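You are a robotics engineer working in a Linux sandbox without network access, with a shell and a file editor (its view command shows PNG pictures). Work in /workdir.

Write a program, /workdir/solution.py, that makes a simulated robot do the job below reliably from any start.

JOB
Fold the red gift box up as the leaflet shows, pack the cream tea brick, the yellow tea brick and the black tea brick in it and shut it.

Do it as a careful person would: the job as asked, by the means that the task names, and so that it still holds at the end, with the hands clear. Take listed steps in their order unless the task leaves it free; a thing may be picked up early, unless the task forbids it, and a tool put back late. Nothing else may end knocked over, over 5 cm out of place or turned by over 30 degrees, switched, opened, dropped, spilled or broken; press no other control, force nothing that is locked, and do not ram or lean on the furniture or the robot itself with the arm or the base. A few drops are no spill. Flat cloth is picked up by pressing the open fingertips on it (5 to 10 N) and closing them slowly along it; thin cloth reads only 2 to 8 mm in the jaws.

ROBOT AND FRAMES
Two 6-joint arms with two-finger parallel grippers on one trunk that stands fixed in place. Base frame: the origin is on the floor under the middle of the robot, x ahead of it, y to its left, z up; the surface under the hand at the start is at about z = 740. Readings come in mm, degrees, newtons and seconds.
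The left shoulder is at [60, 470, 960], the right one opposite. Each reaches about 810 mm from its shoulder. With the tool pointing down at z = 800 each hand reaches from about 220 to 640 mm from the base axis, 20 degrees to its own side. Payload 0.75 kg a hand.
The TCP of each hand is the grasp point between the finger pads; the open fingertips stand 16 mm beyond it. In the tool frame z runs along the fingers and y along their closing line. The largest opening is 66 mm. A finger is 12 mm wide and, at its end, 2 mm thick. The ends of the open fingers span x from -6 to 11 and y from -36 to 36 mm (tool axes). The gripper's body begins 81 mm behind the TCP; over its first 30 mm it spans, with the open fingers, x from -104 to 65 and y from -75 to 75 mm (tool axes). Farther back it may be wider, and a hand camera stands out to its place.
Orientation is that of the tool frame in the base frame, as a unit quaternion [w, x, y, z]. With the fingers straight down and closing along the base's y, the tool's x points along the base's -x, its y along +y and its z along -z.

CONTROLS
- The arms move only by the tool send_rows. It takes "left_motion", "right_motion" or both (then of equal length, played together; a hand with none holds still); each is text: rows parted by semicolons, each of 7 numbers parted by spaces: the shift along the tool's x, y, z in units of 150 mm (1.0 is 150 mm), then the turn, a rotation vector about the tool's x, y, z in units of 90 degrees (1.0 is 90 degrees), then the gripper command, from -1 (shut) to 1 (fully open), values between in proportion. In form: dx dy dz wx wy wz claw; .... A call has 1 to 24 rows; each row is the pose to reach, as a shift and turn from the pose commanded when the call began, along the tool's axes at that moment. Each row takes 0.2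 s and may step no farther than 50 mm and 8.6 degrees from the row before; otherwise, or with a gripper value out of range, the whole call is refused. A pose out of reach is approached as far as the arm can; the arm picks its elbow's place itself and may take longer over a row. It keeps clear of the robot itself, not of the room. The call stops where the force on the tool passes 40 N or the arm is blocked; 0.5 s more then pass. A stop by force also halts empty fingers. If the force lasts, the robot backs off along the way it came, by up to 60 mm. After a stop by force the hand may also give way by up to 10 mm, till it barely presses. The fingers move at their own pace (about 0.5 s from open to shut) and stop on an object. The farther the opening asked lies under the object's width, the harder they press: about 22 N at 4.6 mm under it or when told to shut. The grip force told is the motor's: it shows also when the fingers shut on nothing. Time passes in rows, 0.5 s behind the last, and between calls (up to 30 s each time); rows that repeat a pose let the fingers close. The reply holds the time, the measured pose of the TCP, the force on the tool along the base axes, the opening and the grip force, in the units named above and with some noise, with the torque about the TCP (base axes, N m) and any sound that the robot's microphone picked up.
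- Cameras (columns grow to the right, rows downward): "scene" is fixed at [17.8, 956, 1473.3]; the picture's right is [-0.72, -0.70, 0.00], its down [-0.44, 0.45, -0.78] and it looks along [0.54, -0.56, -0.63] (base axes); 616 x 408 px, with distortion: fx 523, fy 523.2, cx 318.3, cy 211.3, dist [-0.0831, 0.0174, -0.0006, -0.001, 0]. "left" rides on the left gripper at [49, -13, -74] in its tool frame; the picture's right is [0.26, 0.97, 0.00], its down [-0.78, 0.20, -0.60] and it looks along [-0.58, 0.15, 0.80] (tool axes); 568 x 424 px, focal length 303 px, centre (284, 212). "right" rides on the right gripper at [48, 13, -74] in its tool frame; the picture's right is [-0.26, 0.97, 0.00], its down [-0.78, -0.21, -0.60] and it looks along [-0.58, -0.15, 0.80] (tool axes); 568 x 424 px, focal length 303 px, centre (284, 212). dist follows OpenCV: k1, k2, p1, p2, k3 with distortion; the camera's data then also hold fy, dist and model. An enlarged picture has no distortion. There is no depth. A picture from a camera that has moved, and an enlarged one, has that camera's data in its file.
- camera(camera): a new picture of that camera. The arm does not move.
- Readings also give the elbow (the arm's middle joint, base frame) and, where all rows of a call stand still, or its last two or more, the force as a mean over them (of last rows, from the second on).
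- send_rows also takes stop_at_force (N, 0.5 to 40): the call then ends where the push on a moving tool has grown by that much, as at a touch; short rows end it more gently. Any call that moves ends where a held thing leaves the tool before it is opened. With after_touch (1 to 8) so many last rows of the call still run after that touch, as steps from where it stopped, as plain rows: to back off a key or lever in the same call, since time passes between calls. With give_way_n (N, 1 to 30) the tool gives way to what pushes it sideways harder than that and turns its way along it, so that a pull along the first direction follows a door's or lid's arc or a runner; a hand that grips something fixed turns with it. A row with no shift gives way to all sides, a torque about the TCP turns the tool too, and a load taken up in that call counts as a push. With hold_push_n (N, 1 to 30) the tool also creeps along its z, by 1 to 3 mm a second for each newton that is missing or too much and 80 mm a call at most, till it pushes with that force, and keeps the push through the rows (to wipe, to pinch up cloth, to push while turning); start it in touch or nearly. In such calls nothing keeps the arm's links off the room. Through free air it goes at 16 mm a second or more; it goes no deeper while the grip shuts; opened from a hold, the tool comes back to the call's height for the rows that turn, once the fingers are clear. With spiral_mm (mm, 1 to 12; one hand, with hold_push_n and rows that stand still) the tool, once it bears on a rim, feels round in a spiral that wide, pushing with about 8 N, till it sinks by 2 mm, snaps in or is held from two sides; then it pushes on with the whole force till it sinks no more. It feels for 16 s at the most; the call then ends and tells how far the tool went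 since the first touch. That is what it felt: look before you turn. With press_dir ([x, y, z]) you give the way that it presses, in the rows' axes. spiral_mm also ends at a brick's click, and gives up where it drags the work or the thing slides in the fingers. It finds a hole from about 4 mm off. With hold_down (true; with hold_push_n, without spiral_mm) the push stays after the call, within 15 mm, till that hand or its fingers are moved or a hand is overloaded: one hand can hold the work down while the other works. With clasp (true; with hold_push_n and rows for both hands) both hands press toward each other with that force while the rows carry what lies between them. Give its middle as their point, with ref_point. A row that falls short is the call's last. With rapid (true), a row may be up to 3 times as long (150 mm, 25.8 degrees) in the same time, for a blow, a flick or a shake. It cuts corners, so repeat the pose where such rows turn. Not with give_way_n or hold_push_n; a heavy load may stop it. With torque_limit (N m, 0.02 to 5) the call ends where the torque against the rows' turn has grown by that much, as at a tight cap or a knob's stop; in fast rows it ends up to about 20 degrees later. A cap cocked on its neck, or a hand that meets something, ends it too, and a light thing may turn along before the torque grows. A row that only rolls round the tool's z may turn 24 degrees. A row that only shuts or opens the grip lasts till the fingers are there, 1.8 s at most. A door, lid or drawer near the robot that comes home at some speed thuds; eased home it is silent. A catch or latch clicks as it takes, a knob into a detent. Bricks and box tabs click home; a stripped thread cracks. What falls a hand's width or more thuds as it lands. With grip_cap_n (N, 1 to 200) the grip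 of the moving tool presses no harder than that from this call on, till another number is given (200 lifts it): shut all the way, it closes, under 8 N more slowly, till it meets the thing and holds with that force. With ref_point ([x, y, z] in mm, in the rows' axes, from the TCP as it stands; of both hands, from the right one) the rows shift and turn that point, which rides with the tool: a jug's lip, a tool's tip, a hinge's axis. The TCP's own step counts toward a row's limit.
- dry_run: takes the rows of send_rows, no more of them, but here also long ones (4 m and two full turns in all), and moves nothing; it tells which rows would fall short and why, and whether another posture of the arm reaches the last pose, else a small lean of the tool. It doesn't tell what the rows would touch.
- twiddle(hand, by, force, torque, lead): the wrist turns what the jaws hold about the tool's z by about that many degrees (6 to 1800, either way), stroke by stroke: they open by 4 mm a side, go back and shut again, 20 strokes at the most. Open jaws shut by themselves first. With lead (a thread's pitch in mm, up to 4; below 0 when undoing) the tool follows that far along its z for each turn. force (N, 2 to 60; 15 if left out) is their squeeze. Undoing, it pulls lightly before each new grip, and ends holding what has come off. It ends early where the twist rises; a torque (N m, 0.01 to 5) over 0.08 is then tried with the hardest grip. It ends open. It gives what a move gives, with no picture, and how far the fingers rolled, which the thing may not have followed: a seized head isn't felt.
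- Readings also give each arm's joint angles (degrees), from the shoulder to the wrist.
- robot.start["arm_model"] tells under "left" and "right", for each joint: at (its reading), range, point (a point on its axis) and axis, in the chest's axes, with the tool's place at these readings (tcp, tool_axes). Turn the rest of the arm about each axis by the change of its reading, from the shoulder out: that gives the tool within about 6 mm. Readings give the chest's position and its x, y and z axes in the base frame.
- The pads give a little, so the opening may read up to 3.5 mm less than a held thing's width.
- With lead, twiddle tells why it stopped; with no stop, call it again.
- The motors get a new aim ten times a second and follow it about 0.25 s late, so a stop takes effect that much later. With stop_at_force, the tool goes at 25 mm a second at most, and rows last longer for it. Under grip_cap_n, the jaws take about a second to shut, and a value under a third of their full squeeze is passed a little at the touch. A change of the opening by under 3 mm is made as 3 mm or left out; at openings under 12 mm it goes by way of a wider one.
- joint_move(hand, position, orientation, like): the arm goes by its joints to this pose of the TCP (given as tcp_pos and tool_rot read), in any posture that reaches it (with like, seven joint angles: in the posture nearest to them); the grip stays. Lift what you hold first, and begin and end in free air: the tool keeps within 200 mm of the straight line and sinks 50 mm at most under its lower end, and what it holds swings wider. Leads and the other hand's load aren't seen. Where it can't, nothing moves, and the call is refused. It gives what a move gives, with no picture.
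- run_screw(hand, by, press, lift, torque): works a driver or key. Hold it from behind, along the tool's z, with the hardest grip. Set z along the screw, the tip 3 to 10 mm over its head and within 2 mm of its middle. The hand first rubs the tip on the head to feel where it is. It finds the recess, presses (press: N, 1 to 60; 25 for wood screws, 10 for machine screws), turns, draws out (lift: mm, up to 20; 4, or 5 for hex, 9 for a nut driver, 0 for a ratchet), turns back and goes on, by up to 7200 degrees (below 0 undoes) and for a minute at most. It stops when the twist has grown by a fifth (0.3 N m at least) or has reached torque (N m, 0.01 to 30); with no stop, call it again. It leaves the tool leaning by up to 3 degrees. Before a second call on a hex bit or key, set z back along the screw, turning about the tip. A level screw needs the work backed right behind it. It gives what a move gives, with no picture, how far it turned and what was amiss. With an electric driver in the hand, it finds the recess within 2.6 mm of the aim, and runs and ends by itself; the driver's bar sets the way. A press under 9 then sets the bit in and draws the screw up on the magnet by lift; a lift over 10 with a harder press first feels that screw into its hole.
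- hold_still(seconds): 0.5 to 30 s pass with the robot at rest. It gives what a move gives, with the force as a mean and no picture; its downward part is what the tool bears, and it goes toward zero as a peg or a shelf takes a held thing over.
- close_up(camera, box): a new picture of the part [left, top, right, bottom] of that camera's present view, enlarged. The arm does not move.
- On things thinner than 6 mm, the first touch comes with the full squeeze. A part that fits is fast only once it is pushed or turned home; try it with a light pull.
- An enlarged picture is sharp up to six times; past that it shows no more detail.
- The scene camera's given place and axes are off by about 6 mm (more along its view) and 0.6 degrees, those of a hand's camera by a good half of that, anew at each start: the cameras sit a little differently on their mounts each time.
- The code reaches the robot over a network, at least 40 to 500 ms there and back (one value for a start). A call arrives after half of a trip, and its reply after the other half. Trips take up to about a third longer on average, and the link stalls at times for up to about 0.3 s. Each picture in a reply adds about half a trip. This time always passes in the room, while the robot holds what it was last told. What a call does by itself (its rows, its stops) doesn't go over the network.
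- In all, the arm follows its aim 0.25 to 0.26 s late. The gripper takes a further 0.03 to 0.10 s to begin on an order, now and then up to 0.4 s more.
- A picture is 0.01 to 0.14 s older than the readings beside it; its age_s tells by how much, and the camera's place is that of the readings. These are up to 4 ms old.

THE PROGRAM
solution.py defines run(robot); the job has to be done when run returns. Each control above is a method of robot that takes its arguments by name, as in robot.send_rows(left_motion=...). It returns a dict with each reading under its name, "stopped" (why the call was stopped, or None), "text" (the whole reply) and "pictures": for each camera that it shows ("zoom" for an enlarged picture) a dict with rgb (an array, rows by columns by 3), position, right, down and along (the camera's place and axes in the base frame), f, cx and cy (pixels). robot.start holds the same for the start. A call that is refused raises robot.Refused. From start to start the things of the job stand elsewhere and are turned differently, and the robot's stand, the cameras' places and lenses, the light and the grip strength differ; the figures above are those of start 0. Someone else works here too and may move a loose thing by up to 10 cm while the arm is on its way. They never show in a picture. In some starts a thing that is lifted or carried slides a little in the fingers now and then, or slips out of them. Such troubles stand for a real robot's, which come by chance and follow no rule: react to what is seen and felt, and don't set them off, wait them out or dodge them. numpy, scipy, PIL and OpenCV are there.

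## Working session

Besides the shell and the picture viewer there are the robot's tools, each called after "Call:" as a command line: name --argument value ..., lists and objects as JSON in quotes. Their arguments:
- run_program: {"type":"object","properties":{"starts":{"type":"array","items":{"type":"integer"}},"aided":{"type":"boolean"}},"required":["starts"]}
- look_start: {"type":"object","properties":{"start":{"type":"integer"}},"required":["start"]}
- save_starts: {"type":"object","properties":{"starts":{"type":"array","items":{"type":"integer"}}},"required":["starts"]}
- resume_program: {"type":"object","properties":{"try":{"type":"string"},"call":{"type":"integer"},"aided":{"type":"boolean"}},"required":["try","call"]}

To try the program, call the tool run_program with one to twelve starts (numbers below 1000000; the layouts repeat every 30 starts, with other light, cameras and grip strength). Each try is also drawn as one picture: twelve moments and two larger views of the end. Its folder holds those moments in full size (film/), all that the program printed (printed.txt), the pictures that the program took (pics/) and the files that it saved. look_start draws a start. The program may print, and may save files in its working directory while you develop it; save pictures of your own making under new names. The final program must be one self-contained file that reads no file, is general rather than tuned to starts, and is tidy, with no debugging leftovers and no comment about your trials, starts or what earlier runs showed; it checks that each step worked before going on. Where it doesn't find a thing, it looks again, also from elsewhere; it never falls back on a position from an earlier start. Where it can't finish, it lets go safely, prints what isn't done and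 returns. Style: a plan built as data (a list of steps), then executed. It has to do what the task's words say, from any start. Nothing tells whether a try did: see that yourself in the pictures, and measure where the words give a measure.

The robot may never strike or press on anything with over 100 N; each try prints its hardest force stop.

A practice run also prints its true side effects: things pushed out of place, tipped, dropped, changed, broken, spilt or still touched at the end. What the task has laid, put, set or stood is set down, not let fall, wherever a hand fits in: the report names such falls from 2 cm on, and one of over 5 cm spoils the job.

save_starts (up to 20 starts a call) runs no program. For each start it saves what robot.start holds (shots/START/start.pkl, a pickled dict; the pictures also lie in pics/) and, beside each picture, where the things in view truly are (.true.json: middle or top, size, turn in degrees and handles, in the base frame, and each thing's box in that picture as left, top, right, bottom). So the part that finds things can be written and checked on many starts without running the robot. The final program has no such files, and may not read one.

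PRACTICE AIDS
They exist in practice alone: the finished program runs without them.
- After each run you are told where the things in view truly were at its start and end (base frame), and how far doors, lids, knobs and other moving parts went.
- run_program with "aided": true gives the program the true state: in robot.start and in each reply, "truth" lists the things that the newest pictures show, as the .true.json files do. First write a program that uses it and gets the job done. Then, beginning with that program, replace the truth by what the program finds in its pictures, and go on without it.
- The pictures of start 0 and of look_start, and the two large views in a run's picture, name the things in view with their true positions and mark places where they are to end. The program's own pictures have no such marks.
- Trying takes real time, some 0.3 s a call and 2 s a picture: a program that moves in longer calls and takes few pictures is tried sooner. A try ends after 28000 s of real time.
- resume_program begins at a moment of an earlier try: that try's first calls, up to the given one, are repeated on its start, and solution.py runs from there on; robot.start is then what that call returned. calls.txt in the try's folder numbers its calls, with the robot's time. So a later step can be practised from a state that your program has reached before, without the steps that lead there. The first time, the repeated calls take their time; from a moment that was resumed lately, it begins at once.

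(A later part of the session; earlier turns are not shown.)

```bash
cd /workdir; sed -n 1,330p old/n_exp.py
```

```text
def sync(rig):
    """belief <- truth"""
    r=rig.robot; b=r.truth['red gift box']; be=rig.belief
    be.set_box(flat(*b['centre'][:2],b['yaw']),1,1)
    for f,a in r.angles().items(): be.set_fold(f,a,1)
    return be.box
def posture(B,toward,lean,closing):
    """toward, closing in box frame"""
    d=B[:3,:3]@unit(np.r_[toward,0][:3]); z=rot(np.cross(UP,d),lean)@-UP
    return axes(z,B[:3,:3]@np.r_[closing,0][:3])
def flipbest(rig,h,R,p):
    return best(rig,h,pose(R,p-R@TIP))[:3,:3]
def at(R,p,point=TIP): return pose(R,p-R@point)
def finger(R,d,w):
    """tool point: inner tip edge of the finger that lies toward d"""
    return TIP+[0,np.sign(R[:,1]@d)*w/2,0]
def travel(rig,h,T,opening=None,high=110):
    arm=rig.arms[h]; now=rig.belief.tool(h,arm.sent); z=rig.belief.table+high
    up=lambda A: lift(A,max(z-apply(A,TIP)[2],0))
    if apply(now,TIP)[2]<z-1: rig.go(h,up(now),speed=20)
    rig.swing(h,up(T),opening=opening); rig.go(h,T,speed=16)
def park(rig,h,high=110):
    s=1 if h=='left' else -1
    travel(rig,h,at(axes(-UP,[0,1,0]),np.array([330,s*330,rig.belief.table+max(high,200)])),high=high)
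def hold(rig,h,spot,toward,lean=25,f=18,high=110,closing=None):
    B=rig.belief.box; p=apply(B,spot); R=flipbest(rig,h,posture(B,toward,lean,toward if closing is None else closing),p); T=at(R,p)
    travel(rig,h,lift(T,8),opening=0,high=high); rig.go(h,T,T,push=[-f/2*UP,-f*UP])
def unhold(rig,h,up=70):
    T=rig.belief.tool(h,rig.arms[h].sent); rig.go(h,pose(None,-up*T[:3,2])@T)
def pinch_ear(rig,h,s):
    B=rig.belief.box; u,v=s*B[:3,0],B[:3,1]; arm=rig.arms[h]
    inner=apply(B,(s*97,76,.5)); w=52; ax=np.cross(UP,u)
    T0=best(rig,h,hand_pose(inner+u*w/2,-UP,u)); T=about(inner,ax,2.5)@T0
    travel(rig,h,lift(T,6),opening=w); rig.go(h,T,push=-4*UP)
    rig.go(h,T,T,T,T,T,T,opening=0,push=-4*UP,cap=10)
    T=lift(T0,-2.5); rig.go(h,T,push=-5*UP); st(rig,h,'pinched')
    return T
def rock_side(rig,h,s,T,a=45):
    B=rig.belief.box; ax=np.cross(UP,s*B[:3,0]); piv=apply(B,(s*101.5,80,-1))
    rig.go(h,*[about(piv,ax,-b)@T for b in np.arange(5,a+1,5)],push=-4*UP,cap=18,speed=10); st(rig,h,'rocked')
    P=about(piv,ax,-18)@T
    rig.go(h,*[about(piv,ax,-b)@T for b in np.arange(a,17,-5)],P,speed=14); rig.go(h,lift(P,2),lift(P,4),opening=46,cap=200); rig.go(h,pose(None,-40*P[:3,2])@P)
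def sweep(rig,h,name,along,top,r,lean=35,w=30,k=.22,start=None,back=True,side_lean=0):
    be=rig.belief; P=PANELS[name]; F=be.box@panel_poses(be.angles)[P.parent]; arm=rig.arms[h]
    out=be.box[:3,:3]@P.out; piv=apply(F,P.pivot+along*P.axis); ax=F[:3,:3]@P.axis
    R=flipbest(rig,h,posture(be.box,P.out,lean,P.out),piv+r*out); pt=finger(R,out,w)
    def arc(a):
        M=rot(ax,a); p=piv+M@(r*out-MID*UP); p[2]=max(p[2],be.table+1.5); return at(R,p,pt)
    a0=be.angles[name] if start is None else start
    T=arc(0); far=pose(None,(P.length-r+10)*out)@T
    travel(rig,h,far,opening=w); rig.go(h,T,speed=6)
    s=np.arange(5,top+.1,5.)
    f=rig.force_through(h,[arc(a) for a in s],[rot(ax,a)@UP*k*44.5/r*max(min(a-a0,13+.42*(a-13)),0) for a in s],every=6,speed=8); st(rig,h,'top %s'%f)
    if back:
        s=np.arange(top,.58*(top-13)-12,-10)
        rig.go(h,*[arc(a) for a in s],push=[f*max(1-3*j/len(s),0) for j in range(len(s))],speed=12); rig.go(h,pose(None,20*out+50*UP)@arc(s[-1]),speed=16); st(rig,h,'rest')
def start_lift(rig,h,edge,out,path,G,lean=7,closing_lean=0,ft=4,steps=1):
    """edge, out in box frame; path: list of (inward, up)"""
    be=rig.belief; B=be.box; arm=rig.arms[h]; o=B[:3,:3]@np.r_[out,0]; p=apply(B,(*edge,0))
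    R=flipbest(rig,h,posture(B,out,lean,out),p); pt=finger(R,o,66)
    T=at(R,p+4*o,pt); travel(rig,h,lift(T,7),opening=66); rig.go(h,T,T,push=[-4*UP,-9*UP])
    dz=(apply(arm.tool,pt)-p)[2]; T=lift(T,dz); st(rig,h,'down %.1f'%dz)
    rig.go(h,T,T,T,T,T,opening=0,push=-9*UP-G*.7*o,cap=G); st(rig,h,'closed')
    for part in np.array_split(np.array(path),steps):
        rig.go(h,*[pose(None,-a*o+b*UP)@T for a,b in part],push=[-G*o+UP*ft*min(b/15,1) for a,b in part],speed=6); st(rig,h,'lifted')
    P=be.tool(h,arm.sent); rig.go(h,pose(None,8*o)@P,pose(None,12*o+10*UP)@P,opening=[66,66],cap=200); st(rig,h,'released')
def side_path(top): return [(44.5*(1-np.cos(a)),44.5*np.sin(a)) for a in np.radians(np.arange(2.5,top+1,2.5))]
def duo(rig,h,poses,pushes,o=None,N=22,share=.6,opening=None,**opt):
    """one row per pose; holder o counters the horizontal push"""
    pushes=np.broadcast_to(pushes,(len(poses),3))
    tr={h:rig.track(h,poses,opening=opening,push=pushes,speed=999)}
    if o:
        H=rig.belief.tool(o,rig.arms[o].sent); c=-share*pushes*[1,1,0]
        c*=np.minimum(1,.35*N/(np.linalg.norm(c,axis=1,keepdims=True)+1e-9))
        tr[o]=rig.track(o,[H]*len(poses),push=c-N*UP,speed=999)
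    return rig.play(tr,**opt)
def pry(rig,h,o,edge,out,path,F=14,lean=20,steps=1,N=22,w=66,closing=None):
    """edge, out in box frame; path: list of (inward, up, direction of push in deg below horizontal, f across)"""
    be=rig.belief; arm=rig.arms[h]
    T=hover(rig,h,bpose(rig,h,out,lean,out,np.r_[edge,0]+3*np.r_[out,0],w,out),w); B=be.box; d=B[:3,:3]@np.r_[out,0]; p=apply(B,(*edge,0))
    R=T[:3,:3]; pt=finger(R,d,w); rig.go(h,lift(T,6)); duo(rig,h,[T,T],[-4*UP,-9*UP],o,N)
    dz=(apply(arm.tool,pt)-p)[2]; T=at(R,p+dz*UP,pt); st(rig,h,'down %.1f'%dz)
    duo(rig,h,[T]*4,[-9*UP-F*s*d for s in(.3,.6,1,1.2)],o,N); st(rig,h,'pushed')
    for part in np.array_split(np.array(path),steps):
        duo(rig,h,[pose(None,-a*d+b*UP)@T for a,b,_,_ in part],[rot(np.cross(d,UP),t)@(-F*d+f*UP) for _,_,t,f in part],o,N); st(rig,h,'lifted')
    P=be.tool(h,arm.sent); duo(rig,h,[pose(None,s*d)@P for s in (4,10,18)],np.zeros(3),o,N); st(rig,h,'released')
def arc_path(L,top,k=.22,step=4): return [(L*(1-np.cos(np.radians(a))),L*np.sin(np.radians(a)),a,k*min(a,13+.42*(a-13))) for a in np.arange(0,top+1,step)]
def look(rig,h,show=False):
    be=rig.belief; v=rig.view(h); before=apply(inv(be.box),rig.arms[h].tip)
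    for k in be.at[h+' joints']: be.P[k,k]+=.1**2
    met,tried=be.see_box([v],(20,14,9,6,4,3))
    if show: overlay(rig,v)
    print('   look',h,int(met.sum()),int(tried.sum()),'shift',apply(inv(be.box),rig.arms[h].tip)-before)
def hover(rig,h,Tb,opening,up=18,high=110,show=False,back=(0,0,0)):
    """Tb in the box frame; returns the world pose after a look"""
    be=rig.belief; T=be.box@pose(None,up*UP+back)@Tb
    travel(rig,h,T,opening=opening,high=high); look(rig,h,show)
    return be.box@Tb
def bpose(rig,h,toward,lean,closing,p,w=0,fing=None):
    B=rig.belief.box; R=flipbest(rig,h,posture(B,toward,lean,closing),apply(B,p)); R=B[:3,:3].T@R
    return at(R,np.array(p,float),TIP if fing is None else finger(R,np.r_[fing,0][:3],w))
def crack(rig,h,s,f=20,cap=9,a=17):
    be=rig.belief; w=64
    Tb=about((s*87,0,3),(0,s,0),2.7)@bpose(rig,h,(s,0),0,(s,0),(s*87,0,2),w,(-s,0))
    T=hover(rig,h,Tb,w); B=be.box; inner=apply(B,(s*87,0,3)); u=s*B[:3,0]
    rig.go(h,lift(T,5)); rig.go(h,T,T,push=[-f/2*UP,-f*.8*UP]); rig.go(h,T,T,T,T,T,opening=0,push=-f*.8*UP,cap=cap); st(rig,h,'closed')
    P=about(inner,np.cross(UP,u),-a)@T
    rig.go(h,P,push=-f*UP-4*u,speed=10); st(rig,h,'rocked')
    P=lift(P,3); rig.go(h,P,P,P,opening=66,cap=200); rig.go(h,pose(None,-20*P[:3,2]+30*UP)@P); st(rig,h,'rest')
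def ear_pose(be,name,a,r=27,depth=17,side=None):
    P=PANELS[name]; up=PANELS[P.parent].out; z=-up; x=P.out*EARFLIP[0]
    R=np.column_stack([x,np.cross(z,x),z]); p=P.pivot+r*P.out+(19.8-depth)*up
    an=dict(be.angles); an[name]=a
    if side is not None: an[P.parent]=side
    return panel_poses(an)[name]@at(R,p)
def turn_ear(rig,h,name,top,k=3.3):
    be=rig.belief; a0=be.angles[name]; P=PANELS[name]
    o=rig.arms[other(h)]
    def score(f):
        EARFLIP[0]=f; Ts=[be.box@ear_pose(be,name,a) for a in (0,30,60,90,120,150)]; q=[rig.arms[h].chain.inverse(T) for T in Ts]
        room=min(r for _,r in q)-100*(abs(q[0][0][5]-q[-1][0][5])>180); gap=min(hand_gap(T,10,o.tool,0) for T in Ts); print(f,room,gap); return min(room*4,gap)
    EARFLIP[0]=max((1,-1),key=score)
    print(name,'room',[round(rig.arms[h].chain.inverse(be.box@ear_pose(be,name,a))[1]) for a in (0,50,100,150)],[round(rig.arms[h].chain.inverse(be.box@ear_pose(be,name,a))[0][5]) for a in (0,50,100,150)])
    hover(rig,h,ear_pose(be,name,a0),26,up=32,show=True)
    B=be.box; T=B@ear_pose(be,name,a0); rig.go(h,T); rig.go(h,T,T,opening=0,cap=200); st(rig,h,'pinched')
    rig.go(h,*[B@ear_pose(be,name,a) for a in np.arange(a0,top,7)],B@ear_pose(be,name,top),speed=30); st(rig,h,'top')
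    rig.go(h,*[B@ear_pose(be,name,a) for a in np.linspace(top,top-62,9)],speed=30); st(rig,h,'back')
    T=B@ear_pose(be,name,top-62); rig.go(h,T,T,opening=22); rig.go(h,pose(None,-40*T[:3,2])@T); st(rig,h,'rest')
from scipy.spatial import ConvexHull
def planes_of(h): return np.unique(ConvexHull(h).equations.round(4),axis=0)
def cloud_of(h,step=18):
    H=ConvexHull(h); E={tuple(sorted((a,b))) for s in H.simplices for a in s for b in s if a!=b}
    return np.vstack([np.linspace(h[a],h[b],int(np.linalg.norm(h[a]-h[b])/step)+2) for a,b in E])
_hc={}
def hand_model(w):
    w=round(w)
    if w not in _hc:
        hs=[finger_hull(1,w),finger_hull(-1,w)]+HAND_BLOCKS
        _hc[w]=([planes_of(h) for h in hs],np.unique(np.vstack([cloud_of(h) for h in hs]).round(0),axis=0))
    return _hc[w]
def dist_pts(T,w,pts,parts=slice(None)):
    q=apply(inv(T),pts); return min((q@P[:,:3].T+P[:,3]).max(1).min() for P in hand_model(w)[0][parts])
def hand_gap(A,wa,B,wb): return min(dist_pts(A,wa,apply(B,hand_model(wb)[1])),dist_pts(B,wb,apply(A,hand_model(wa)[1])))
def panel_cloud(P,step=6):
    o=P.outline; e=np.vstack([np.linspace(o[k],o[(k+1)%len(o)],int(np.linalg.norm(o[k]-o[(k+1)%len(o)])/3)+2) for k in range(len(o))])
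    g=np.stack(np.meshgrid(np.arange(o[:,0].min(),o[:,0].max(),step),np.arange(o[:,1].min(),o[:,1].max(),step)),-1).reshape(-1,2)
    g=np.vstack([e,g[inside_outline(o,g)]]); return np.c_[g,np.full(len(g),MID)]
CLOUD={n:panel_cloud(P) for n,P in PANELS.items()}
def box_gaps(Tb,w,angles,below=12):
    ps=panel_poses(angles); g={n:dist_pts(Tb,w,apply(ps[n],c))-MID for n,c in CLOUD.items()}
    g['table']=apply(Tb,np.vstack(HAND_BLOCKS))[:,2].min()
    return {n:round(v) for n,v in g.items() if v<below}
def other(h): return 'left' if h=='right' else 'right'
EARFLIP=[1]
def wall_pose(be,name,along=0,depth=20,a=None,flip=1):
    P=PANELS[name]; z=-P.out; x=P.axis*flip; R=np.column_stack([x,np.cross(z,x),z]); p=P.pivot+along*P.axis+(P.length-depth)*P.out
    an=dict(be.angles)
    if a is not None: an[name]=a
    return panel_poses(an)[name]@at(R,p)
def carry_box(rig,h,name,G,along=0):
    be=rig.belief; ch=rig.arms[h].chain
    def score(f):
        q=[ch.inverse(blend(be.box,G,s)@wall_pose(be,name,along,flip=f)) for s in np.linspace(0,1,6)]
        return min(r for _,r in q)-100*(abs(q[0][0][5]-q[-1][0][5])>180)
    f=max((1,-1),key=score); Tb=wall_pose(be,name,along,flip=f); print('carry',score(f))
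    T=hover(rig,h,Tb,26,up=32); rig.go(h,T); rig.go(h,T,T,opening=0,cap=200); B=be.box
    rig.go(h,*[lift(blend(B,G,s)@Tb,2) for s in np.linspace(0,1,12)],speed=16); T=G@Tb; rig.go(h,T,push=-2*UP)
    be.set_box(G,2,2); rig.go(h,T,T,opening=22); rig.go(h,pose(None,-40*T[:3,2])@T)
def chain_path(top,step=.35):
    out=[]
    for f in np.arange(0,top,step):
        an={'front':5.6*f,'top':2.9*f,'inner':2.5*f}; p=apply(panel_poses(an)['inner'],(0,-156.8,0))
        out.append((p[1]+156.8,p[2],8*f,min(f,3)))
    return out
def tip_box(rig,h,name,along,crease,a=28,pre=12):
    be=rig.belief; ch=rig.arms[h].chain; C=PANELS[crease]
    def T0(f):
        T=wall_pose(be,name,along,flip=f,depth=18); return about(apply(T,TIP),C.axis,pre)@T
    def score(f):
        q=[ch.inverse(be.box@about(C.pivot,C.axis,-s)@T0(f)) for s in (0,a)]
        o=rig.arms[other(h)]
        return min(min(r for _,r in q)*4,min(hand_gap(be.box@about(C.pivot,C.axis,-s)@T0(f),5,o.tool,0) for s in (0,a)))
    f=max((1,-1),key=score); Tb=T0(f); print('tip',score(f))
    T=hover(rig,h,Tb,26,up=32); rig.go(h,T); rig.go(h,T,T,opening=0,cap=200); B=be.box
    rig.go(h,B@about(C.pivot,C.axis,-a/2)@Tb,B@about(C.pivot,C.axis,-a)@Tb,push=[2*UP,4*UP]); st(rig,h,'tipped'); snap(rig,'tipped',(0,-40,20),200)
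    rig.go(h,B@about(C.pivot,C.axis,-a/2)@Tb,T); rig.go(h,T,T,opening=22); rig.go(h,pose(None,-40*T[:3,2])@T); st(rig,h,'rest')
BOXES=np.array([[(b.min(0)+b.max(0))/2,(b.max(0)-b.min(0))/2] for b in HAND_BLOCKS])
def sdf_hand(q,w):
    """q (...,3) in the tool frame"""
    d=np.abs(q[...,None,:]-BOXES[:,0])-BOXES[:,1]; body=(np.linalg.norm(np.maximum(d,0),axis=-1)+np.minimum(d.max(-1),0)).min(-1)
    up=np.clip(16-q[...,2],0,97); y=np.abs(q[...,1])-w/2
    f=np.stack([np.maximum(-1.7-np.minimum(.35*up,26)-q[...,0],q[...,0]-8.1-np.minimum(.21*up,19))*.95,np.maximum(.09*up-y,(y-2-np.minimum(.43*up,26))*.92),np.maximum(q[...,2]-16,-81-q[...,2])],-1)
    return np.minimum(body,np.linalg.norm(np.maximum(f,0),axis=-1)+np.minimum(f.max(-1),0))
_cc={}
def coarse(w):
    w=round(w/4)*4
    if w not in _cc: _cc[w]=np.unique((np.vstack([cloud_of(h,30) for h in [finger_hull(1,w),finger_hull(-1,w)]+HAND_BLOCKS])/6).round(0),axis=0)*6
    return _cc[w]
def box_cloud(angles,skip=(),step=3):
    ps=panel_poses(angles); return np.vstack([apply(ps[n],c[::step]) for n,c in CLOUD.items() if n not in skip])
def hold_pose(spot,az,lean,roll):
    """box frame; the hand leans toward azimuth az; roll 0: it closes along the lean"""
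    d=np.array([np.cos(np.radians(az)),np.sin(np.radians(az)),0]); R=rot(np.cross(UP,d),lean)@axes(-UP,rot(UP,roll)@d)
    return at(R,np.array(spot,float))
def find_hold(ch,B,spots,work,clouds,azs=range(0,360,20),leans=(15,25,35,42),verbose=True):
    """work: [(box-frame pose, opening)] of the other hand; clouds: box points to keep clear of"""
    W=np.vstack([apply(T,coarse(w)) for T,w in work]); W=np.unique((W/8).round(),axis=0)*8; out=[]; hard=np.vstack(HAND_BLOCKS)
    for spot in spots:
        for az in azs:
            for lean in leans:
                for roll in range(0,360,45):
                    T=hold_pose(spot,az,lean,roll); room=ch.inverse(B@T)[1]
                    if room<6: continue
                    low=apply(T,hard)[:,2].min()
                    if low<18: continue
                    Ti=inv(T); g=sdf_hand(apply(Ti,W),0).min(); b=sdf_hand(apply(Ti,clouds),0).min() if g>0 else 0
                    out.append((min(g,45)+min(b,14)*2.5+min(room,20)*.7-lean*.25+min(low,35)*.3,spot,az,lean,roll,round(g),round(b),round(room),round(low)))
    out.sort(key=lambda x:-x[0])
    if verbose: print('hold',out[0][1:])
    return out
def hold2(rig,h,spot,az,lean,roll,f=22,high=110):
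    T=rig.belief.box@hold_pose(spot,az,lean,roll); travel(rig,h,lift(T,8),opening=0,high=high); rig.go(h,T,T,push=[-f/2*UP,-f*UP])
def two_tips(u,o,i,flip):
    """box-frame pose and opening with the outer fingertip at (v,z)=o and the inner one at i"""
    d=np.r_[0,np.subtract(i,o)]; y=unit(d); z=np.cross([-1,0,0],y); R=axes(z,y*flip)
    return at(R,np.r_[u,np.add(o,i)/2]),np.linalg.norm(d)
def crimp_path(u,flip,r=27):
    lean=np.radians(40); wide=62*np.array([np.cos(lean),np.sin(lean)]); out=[]
    def outer(a,r): p=apply(panel_poses({'front':a})['front'],(0,-61.5-r,0)); return np.array([p[1],max(p[2],1.5)])
    raise_=[(outer(a,43),outer(a,43)+wide) for a in np.arange(0,90.1,6)]
    def inner(top,inn): return apply(panel_poses({'front':90,'top':top,'inner':inn})['inner'],(0,-113.3-r,0))[1:]
    crimp=[]
    for top,inn,zo in ((0,55,43),(0,70,43),(0,85,43),(0,100,41),(0,115,38),(0,130,34),(0,142,31),(10,142,28),(25,137,25),(45,127,23),(62,118,23)):
        i=inner(top,inn); crimp.append((np.array([-63,min(zo,i[1])]),i))
    return [two_tips(u,o,i,flip) for o,i in raise_],[two_tips(u,o,i,flip) for o,i in crimp]
def sweep_poses(angles,name,along,r,lean,w,flip,turn=0):
    P=PANELS[name]; F=panel_poses(angles)[P.parent]; piv=apply(F,P.pivot+along*P.axis); ax=F[:3,:3]@P.axis; out=F[:3,:3]@P.out; n=F[:3,2]
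    R=posture(np.eye(4),rot(UP,turn)@P.out,lean,P.out*flip); pt=finger(R,P.out,w)
    def arc(a,dr=0):
        p=piv+rot(ax,a)@((r+dr)*out-MID*n); p[2]=max(p[2],1.5); return at(R,p,pt)
    return arc,(lambda a: rot(ax,a)@n)
def pick_flip(rig,h,f):
    """f(flip) -> box-frame poses"""
    B=rig.belief.box; ch=rig.arms[h].chain
    return max((1,-1),key=lambda s: min(min(ch.inverse(B@T)[1] for T in f(s)),20)-abs(ch.inverse(B@f(s)[0])[0][5])/20)
def sweep2(rig,h,name,top,r,along=0,lean=35,w=20,M=250,holder=None,back=True,begin=0):
    be=rig.belief; P=PANELS[name]; a0=be.angles[name]; an=dict(be.angles)
    flip=pick_flip(rig,h,lambda s:[sweep_poses(an,name,along,r,lean,w,s)[0](a) for a in (0,top)])
    arc,nrm=sweep_poses(an,name,along,r,lean,w,flip)
    if holder:
        o=other(h); spots,f=holder
        c=find_hold(rig.arms[o].chain,be.box,spots,[(arc(a),w) for a in np.linspace(begin,top,6)],box_cloud(an,('floor','front','back','lid')))[0]
        hold2(rig,o,*c[1:5],f=f)
    T=hover(rig,h,arc(begin,P.length-r+9),w); B=be.box; rig.go(h,T); rig.go(h,B@arc(begin),speed=6); st(rig,h,'under')
    s=np.r_[np.arange(begin+5,top,5.),top]
    f=rig.force_through(h,[B@arc(a) for a in s],[B[:3,:3]@nrm(a)*M/r*np.clip((a-a0)/(13+.7*a0),0,1) for a in s],every=6,speed=8); st(rig,h,'top %s'%f)
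    if back:
        s=np.arange(top,.58*(top-13)-12,-10)
        rig.go(h,*[B@arc(a) for a in s],push=[f*max(1-2*j/len(s),0) for j in range(len(s))],speed=12); rig.go(h,B@pose(None,20*P.out+40*UP)@arc(s[-1]),speed=16); st(rig,h,'rest')
def tip2(rig,h,name,along,presses,pre=12):
    be=rig.belief; ch=rig.arms[h].chain; o=other(h); first=True
    C=PANELS[presses[0][0]]
    def T0(f):
        T=wall_pose(be,name,along,flip=f,depth=18); return about(apply(T,TIP),C.axis,pre)@T
    f=pick_flip(rig,h,lambda f:[T0(f),about(C.pivot,C.axis,-30)@T0(f)]); Tb=T0(f)
    T=hover(rig,h,Tb,26,up=32); rig.go(h,T); rig.go(h,T,T,opening=0,cap=200); B=be.box
    for crease,a,spot,az in presses:
        C=PANELS[crease]; M=lambda s: about(C.pivot,C.axis,-a*s)
        c=find_hold(rig.arms[o].chain,B,[spot],[(M(s)@Tb,4) for s in (0,.5,1)],np.vstack([apply(M(s),box_cloud(be.angles,('front','top','inner') if az<0 else ('back','lid','flap'))) for s in (0,1)]),azs=[az-30,az,az+30])[0]
        hold2(rig,o,*c[1:5],f=18,high=110 if first else 12); first=False
        rig.go(h,B@M(.5)@Tb,B@M(1)@Tb,push=[2*UP,3*UP]); st(rig,h,'tipped')
        rig.go(h,B@M(.5)@Tb,T); unhold(rig,o,14)
    unhold(rig,o,50); rig.go(h,T,T,opening=22); rig.go(h,pose(None,-40*T[:3,2])@T); st(rig,h,'rest')
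def kw(a): return float(np.interp(a,[30,80],[40,16]))
def kink_poses(along,flip,r=34,lean=38):
    R=posture(np.eye(4),(0,-1),lean,(0,flip))
    def arc(a,dr=0):
        pt=finger(R,np.array([0,-1.,0]),kw(a))
        top=a/2 if a<26 else min(a-13,47) if a<60 else 47+(a-60)*.42
        M=panel_poses({'top':top,'inner':a-top})['inner']; p=apply(M,(along,-113.3-r-dr,0)); p[2]=max(p[2],1.5); return at(R,p,pt),M[:3,2]
    return arc
def kink(rig,h,top=128,along=22,at_v=-89):
    be=rig.belief; o=other(h); w=40; an=dict(be.angles)
    flip=pick_flip(rig,h,lambda s:[kink_poses(along,s)(a)[0] for a in (0,top)]); arc=kink_poses(along,flip)
    T=hover(rig,h,arc(0,22)[0],w); B=be.box; rig.go(h,T); rig.go(h,B@arc(0,1)[0],speed=6); st(rig,h,'under')
    c=find_hold(rig.arms[o].chain,B,[(u,at_v,1) for u in (-25,-10)],[(arc(a)[0],kw(a)) for a in np.linspace(0,top,6)],box_cloud(dict(an,front=0,top=.58*top,inner=.42*top),('floor','front','top','back','lid')),azs=range(60,150,15),leans=(35,42,48))[0]
    hold2(rig,o,*c[1:5],f=23); st(rig,h,'held')
    s=np.r_[np.arange(5,top,5.),top]
    for part in np.array_split(s,4):
        duo(rig,h,[B@arc(a)[0] for a in part],[B[:3,:3]@arc(a)[1]*(6+a/25) for a in part],o,25,opening=[kw(a) for a in part]); st(rig,h,part[-1]); st(rig,o)
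    snap(rig,'kinked',(0,-90,20),110)
    s=np.arange(top,45,-10); duo(rig,h,[B@arc(a)[0] for a in s],np.zeros(3),o,20,opening=[kw(a) for a in s]); rig.go(h,B@pose(None,(0,-25,20))@arc(s[-1])[0]); unhold(rig,o,30); st(rig,h,'rest')
def crimp_path(u,flip,top0,inn0,r=27):
    lean=np.radians(40); wide=62*np.array([np.cos(lean),np.sin(lean)])
    def outer(a,r): p=apply(panel_poses({'front':a})['front'],(0,-61.5-r,0)); return np.array([p[1],max(p[2],1.5)])
    raise_=[(outer(a,42),outer(a,42)+wide) for a in np.arange(0,90.1,6)]
    crimp=[]
    for total in np.r_[np.arange(top0+inn0-6,175,9),180]:
        s=(total-top0-inn0)/(180-top0-inn0); top=top0+(72-top0)*s
        i=apply(panel_poses({'front':90,'top':top,'inner':total-top})['inner'],(0,-113.3-r,0))[1:]
        crimp.append((np.array([-63,np.interp(total,[100,150,180],[43,31,i[1]])]),i))
    return [two_tips(u,o,i,flip) for o,i in raise_],[two_tips(u,o,i,flip) for o,i in crimp]
def crimp(rig,h):
    be=rig.belief; o=other(h); an=dict(be.angles); t0,i0=an['top'],an['inner']
    flip=pick_flip(rig,h,lambda s:[T for p in crimp_path(0,s,t0,i0) for T,w in p[::3]]); a,c=crimp_path(0,flip,t0,i0)
    print([(round(np.degrees(np.arccos(-T[2,2]))),round(w),round(rig.arms[h].chain.inverse(be.box@T)[1])) for T,w in c])
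    k=find_hold(rig.arms[o].chain,be.box,[(uu,v,1) for uu in (-40,0,40) for v in (15,30)],(a+c)[::2],box_cloud(an,('floor',)),azs=range(60,181,20))[0]
    hold2(rig,o,*k[1:5],f=24)
    T=hover(rig,h,pose(None,(0,-28,0))@a[0][0],62); B=be.box; v=B[:3,1]; rig.go(h,T); rig.go(h,B@a[0][0],speed=6); st(rig,h,'under')
    duo(rig,h,[B@T for T,w in a[1:]],[rot(B[:3,0],-6*j)@UP*(4+j*.25) for j in range(1,len(a))],o,24); st(rig,h,'raised'); snap(rig,'raised',(0,-60,20),110)
    rig.go(h,B@c[0][0],opening=c[0][1],push=7*v); st(rig,h,'over'); save(rig,'over')
    for part in np.array_split(np.arange(1,len(c)),4):
        duo(rig,h,[B@c[j][0] for j in part],[7*v-6*UP for j in part],o,24,opening=[c[j][1] for j in part]); st(rig,h,'crimp')
    T=B@c[-1][0]; rig.go(h,T,T,opening=0,push=3*v); st(rig,h,'shut'); snap(rig,'shut',(0,-60,20),110); save(rig,'shut')
def crimp_poses(flip,u=0,side=20):
    """(pose, opening) lists for raising the wall and for pressing the inner wall down"""
    def P(o,lean,w):
        R=rot((0,1,0),-side)@rot((1,0,0),lean)@axes(-UP,(0,flip,0))
        return at(R,np.r_[u,o],finger(R,np.array([0,-1.,0]),w)),w
    def outer(a,r): p=apply(panel_poses({'front':a})['front'],(0,-61.5-r,0)); return np.array([p[1],max(p[2],1.5)])
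    up=[P(outer(a,40),40,64) for a in np.arange(0,90.1,6)]
    down=[P((-63,z),l,w) for z,l,w in ((39,36,52),(38,30,44),(38,24,40),(37,18,38),(35,12,37),(32,7,36),(28,4,35),(24,2,34),(20,1,32),(17,0,28),(15,0,22),(15,0,16))]
    return up,down
def crimp2(rig,h,F=12):
    be=rig.belief; o=other(h); an=dict(be.angles)
    flip=pick_flip(rig,h,lambda s:[T for p in crimp_poses(s,0,0) for T,w in p[::3]]); a,c=crimp_poses(flip,0,0)
    k=find_hold(rig.arms[o].chain,be.box,[(0,v,1) for v in (15,)],a[::3]+c[:6],box_cloud(an,('floor','back','lid')),azs=range(60,121,15),leans=(35,42))[0]
    hold2(rig,o,*k[1:5],f=24)
    T=hover(rig,h,pose(None,(0,-32,0))@a[0][0],64); B=be.box; v=B[:3,1]; rig.go(h,T); rig.go(h,B@a[0][0],speed=6); st(rig,h,'under')
    duo(rig,h,[B@T for T,w in a[1:]],[rot(B[:3,0],-6*j)@UP*(4+j*.15) for j in range(1,len(a))],o,24); st(rig,h,'raised'); snap(rig,'raised',(0,-60,20),110); save(rig,'raised')
```

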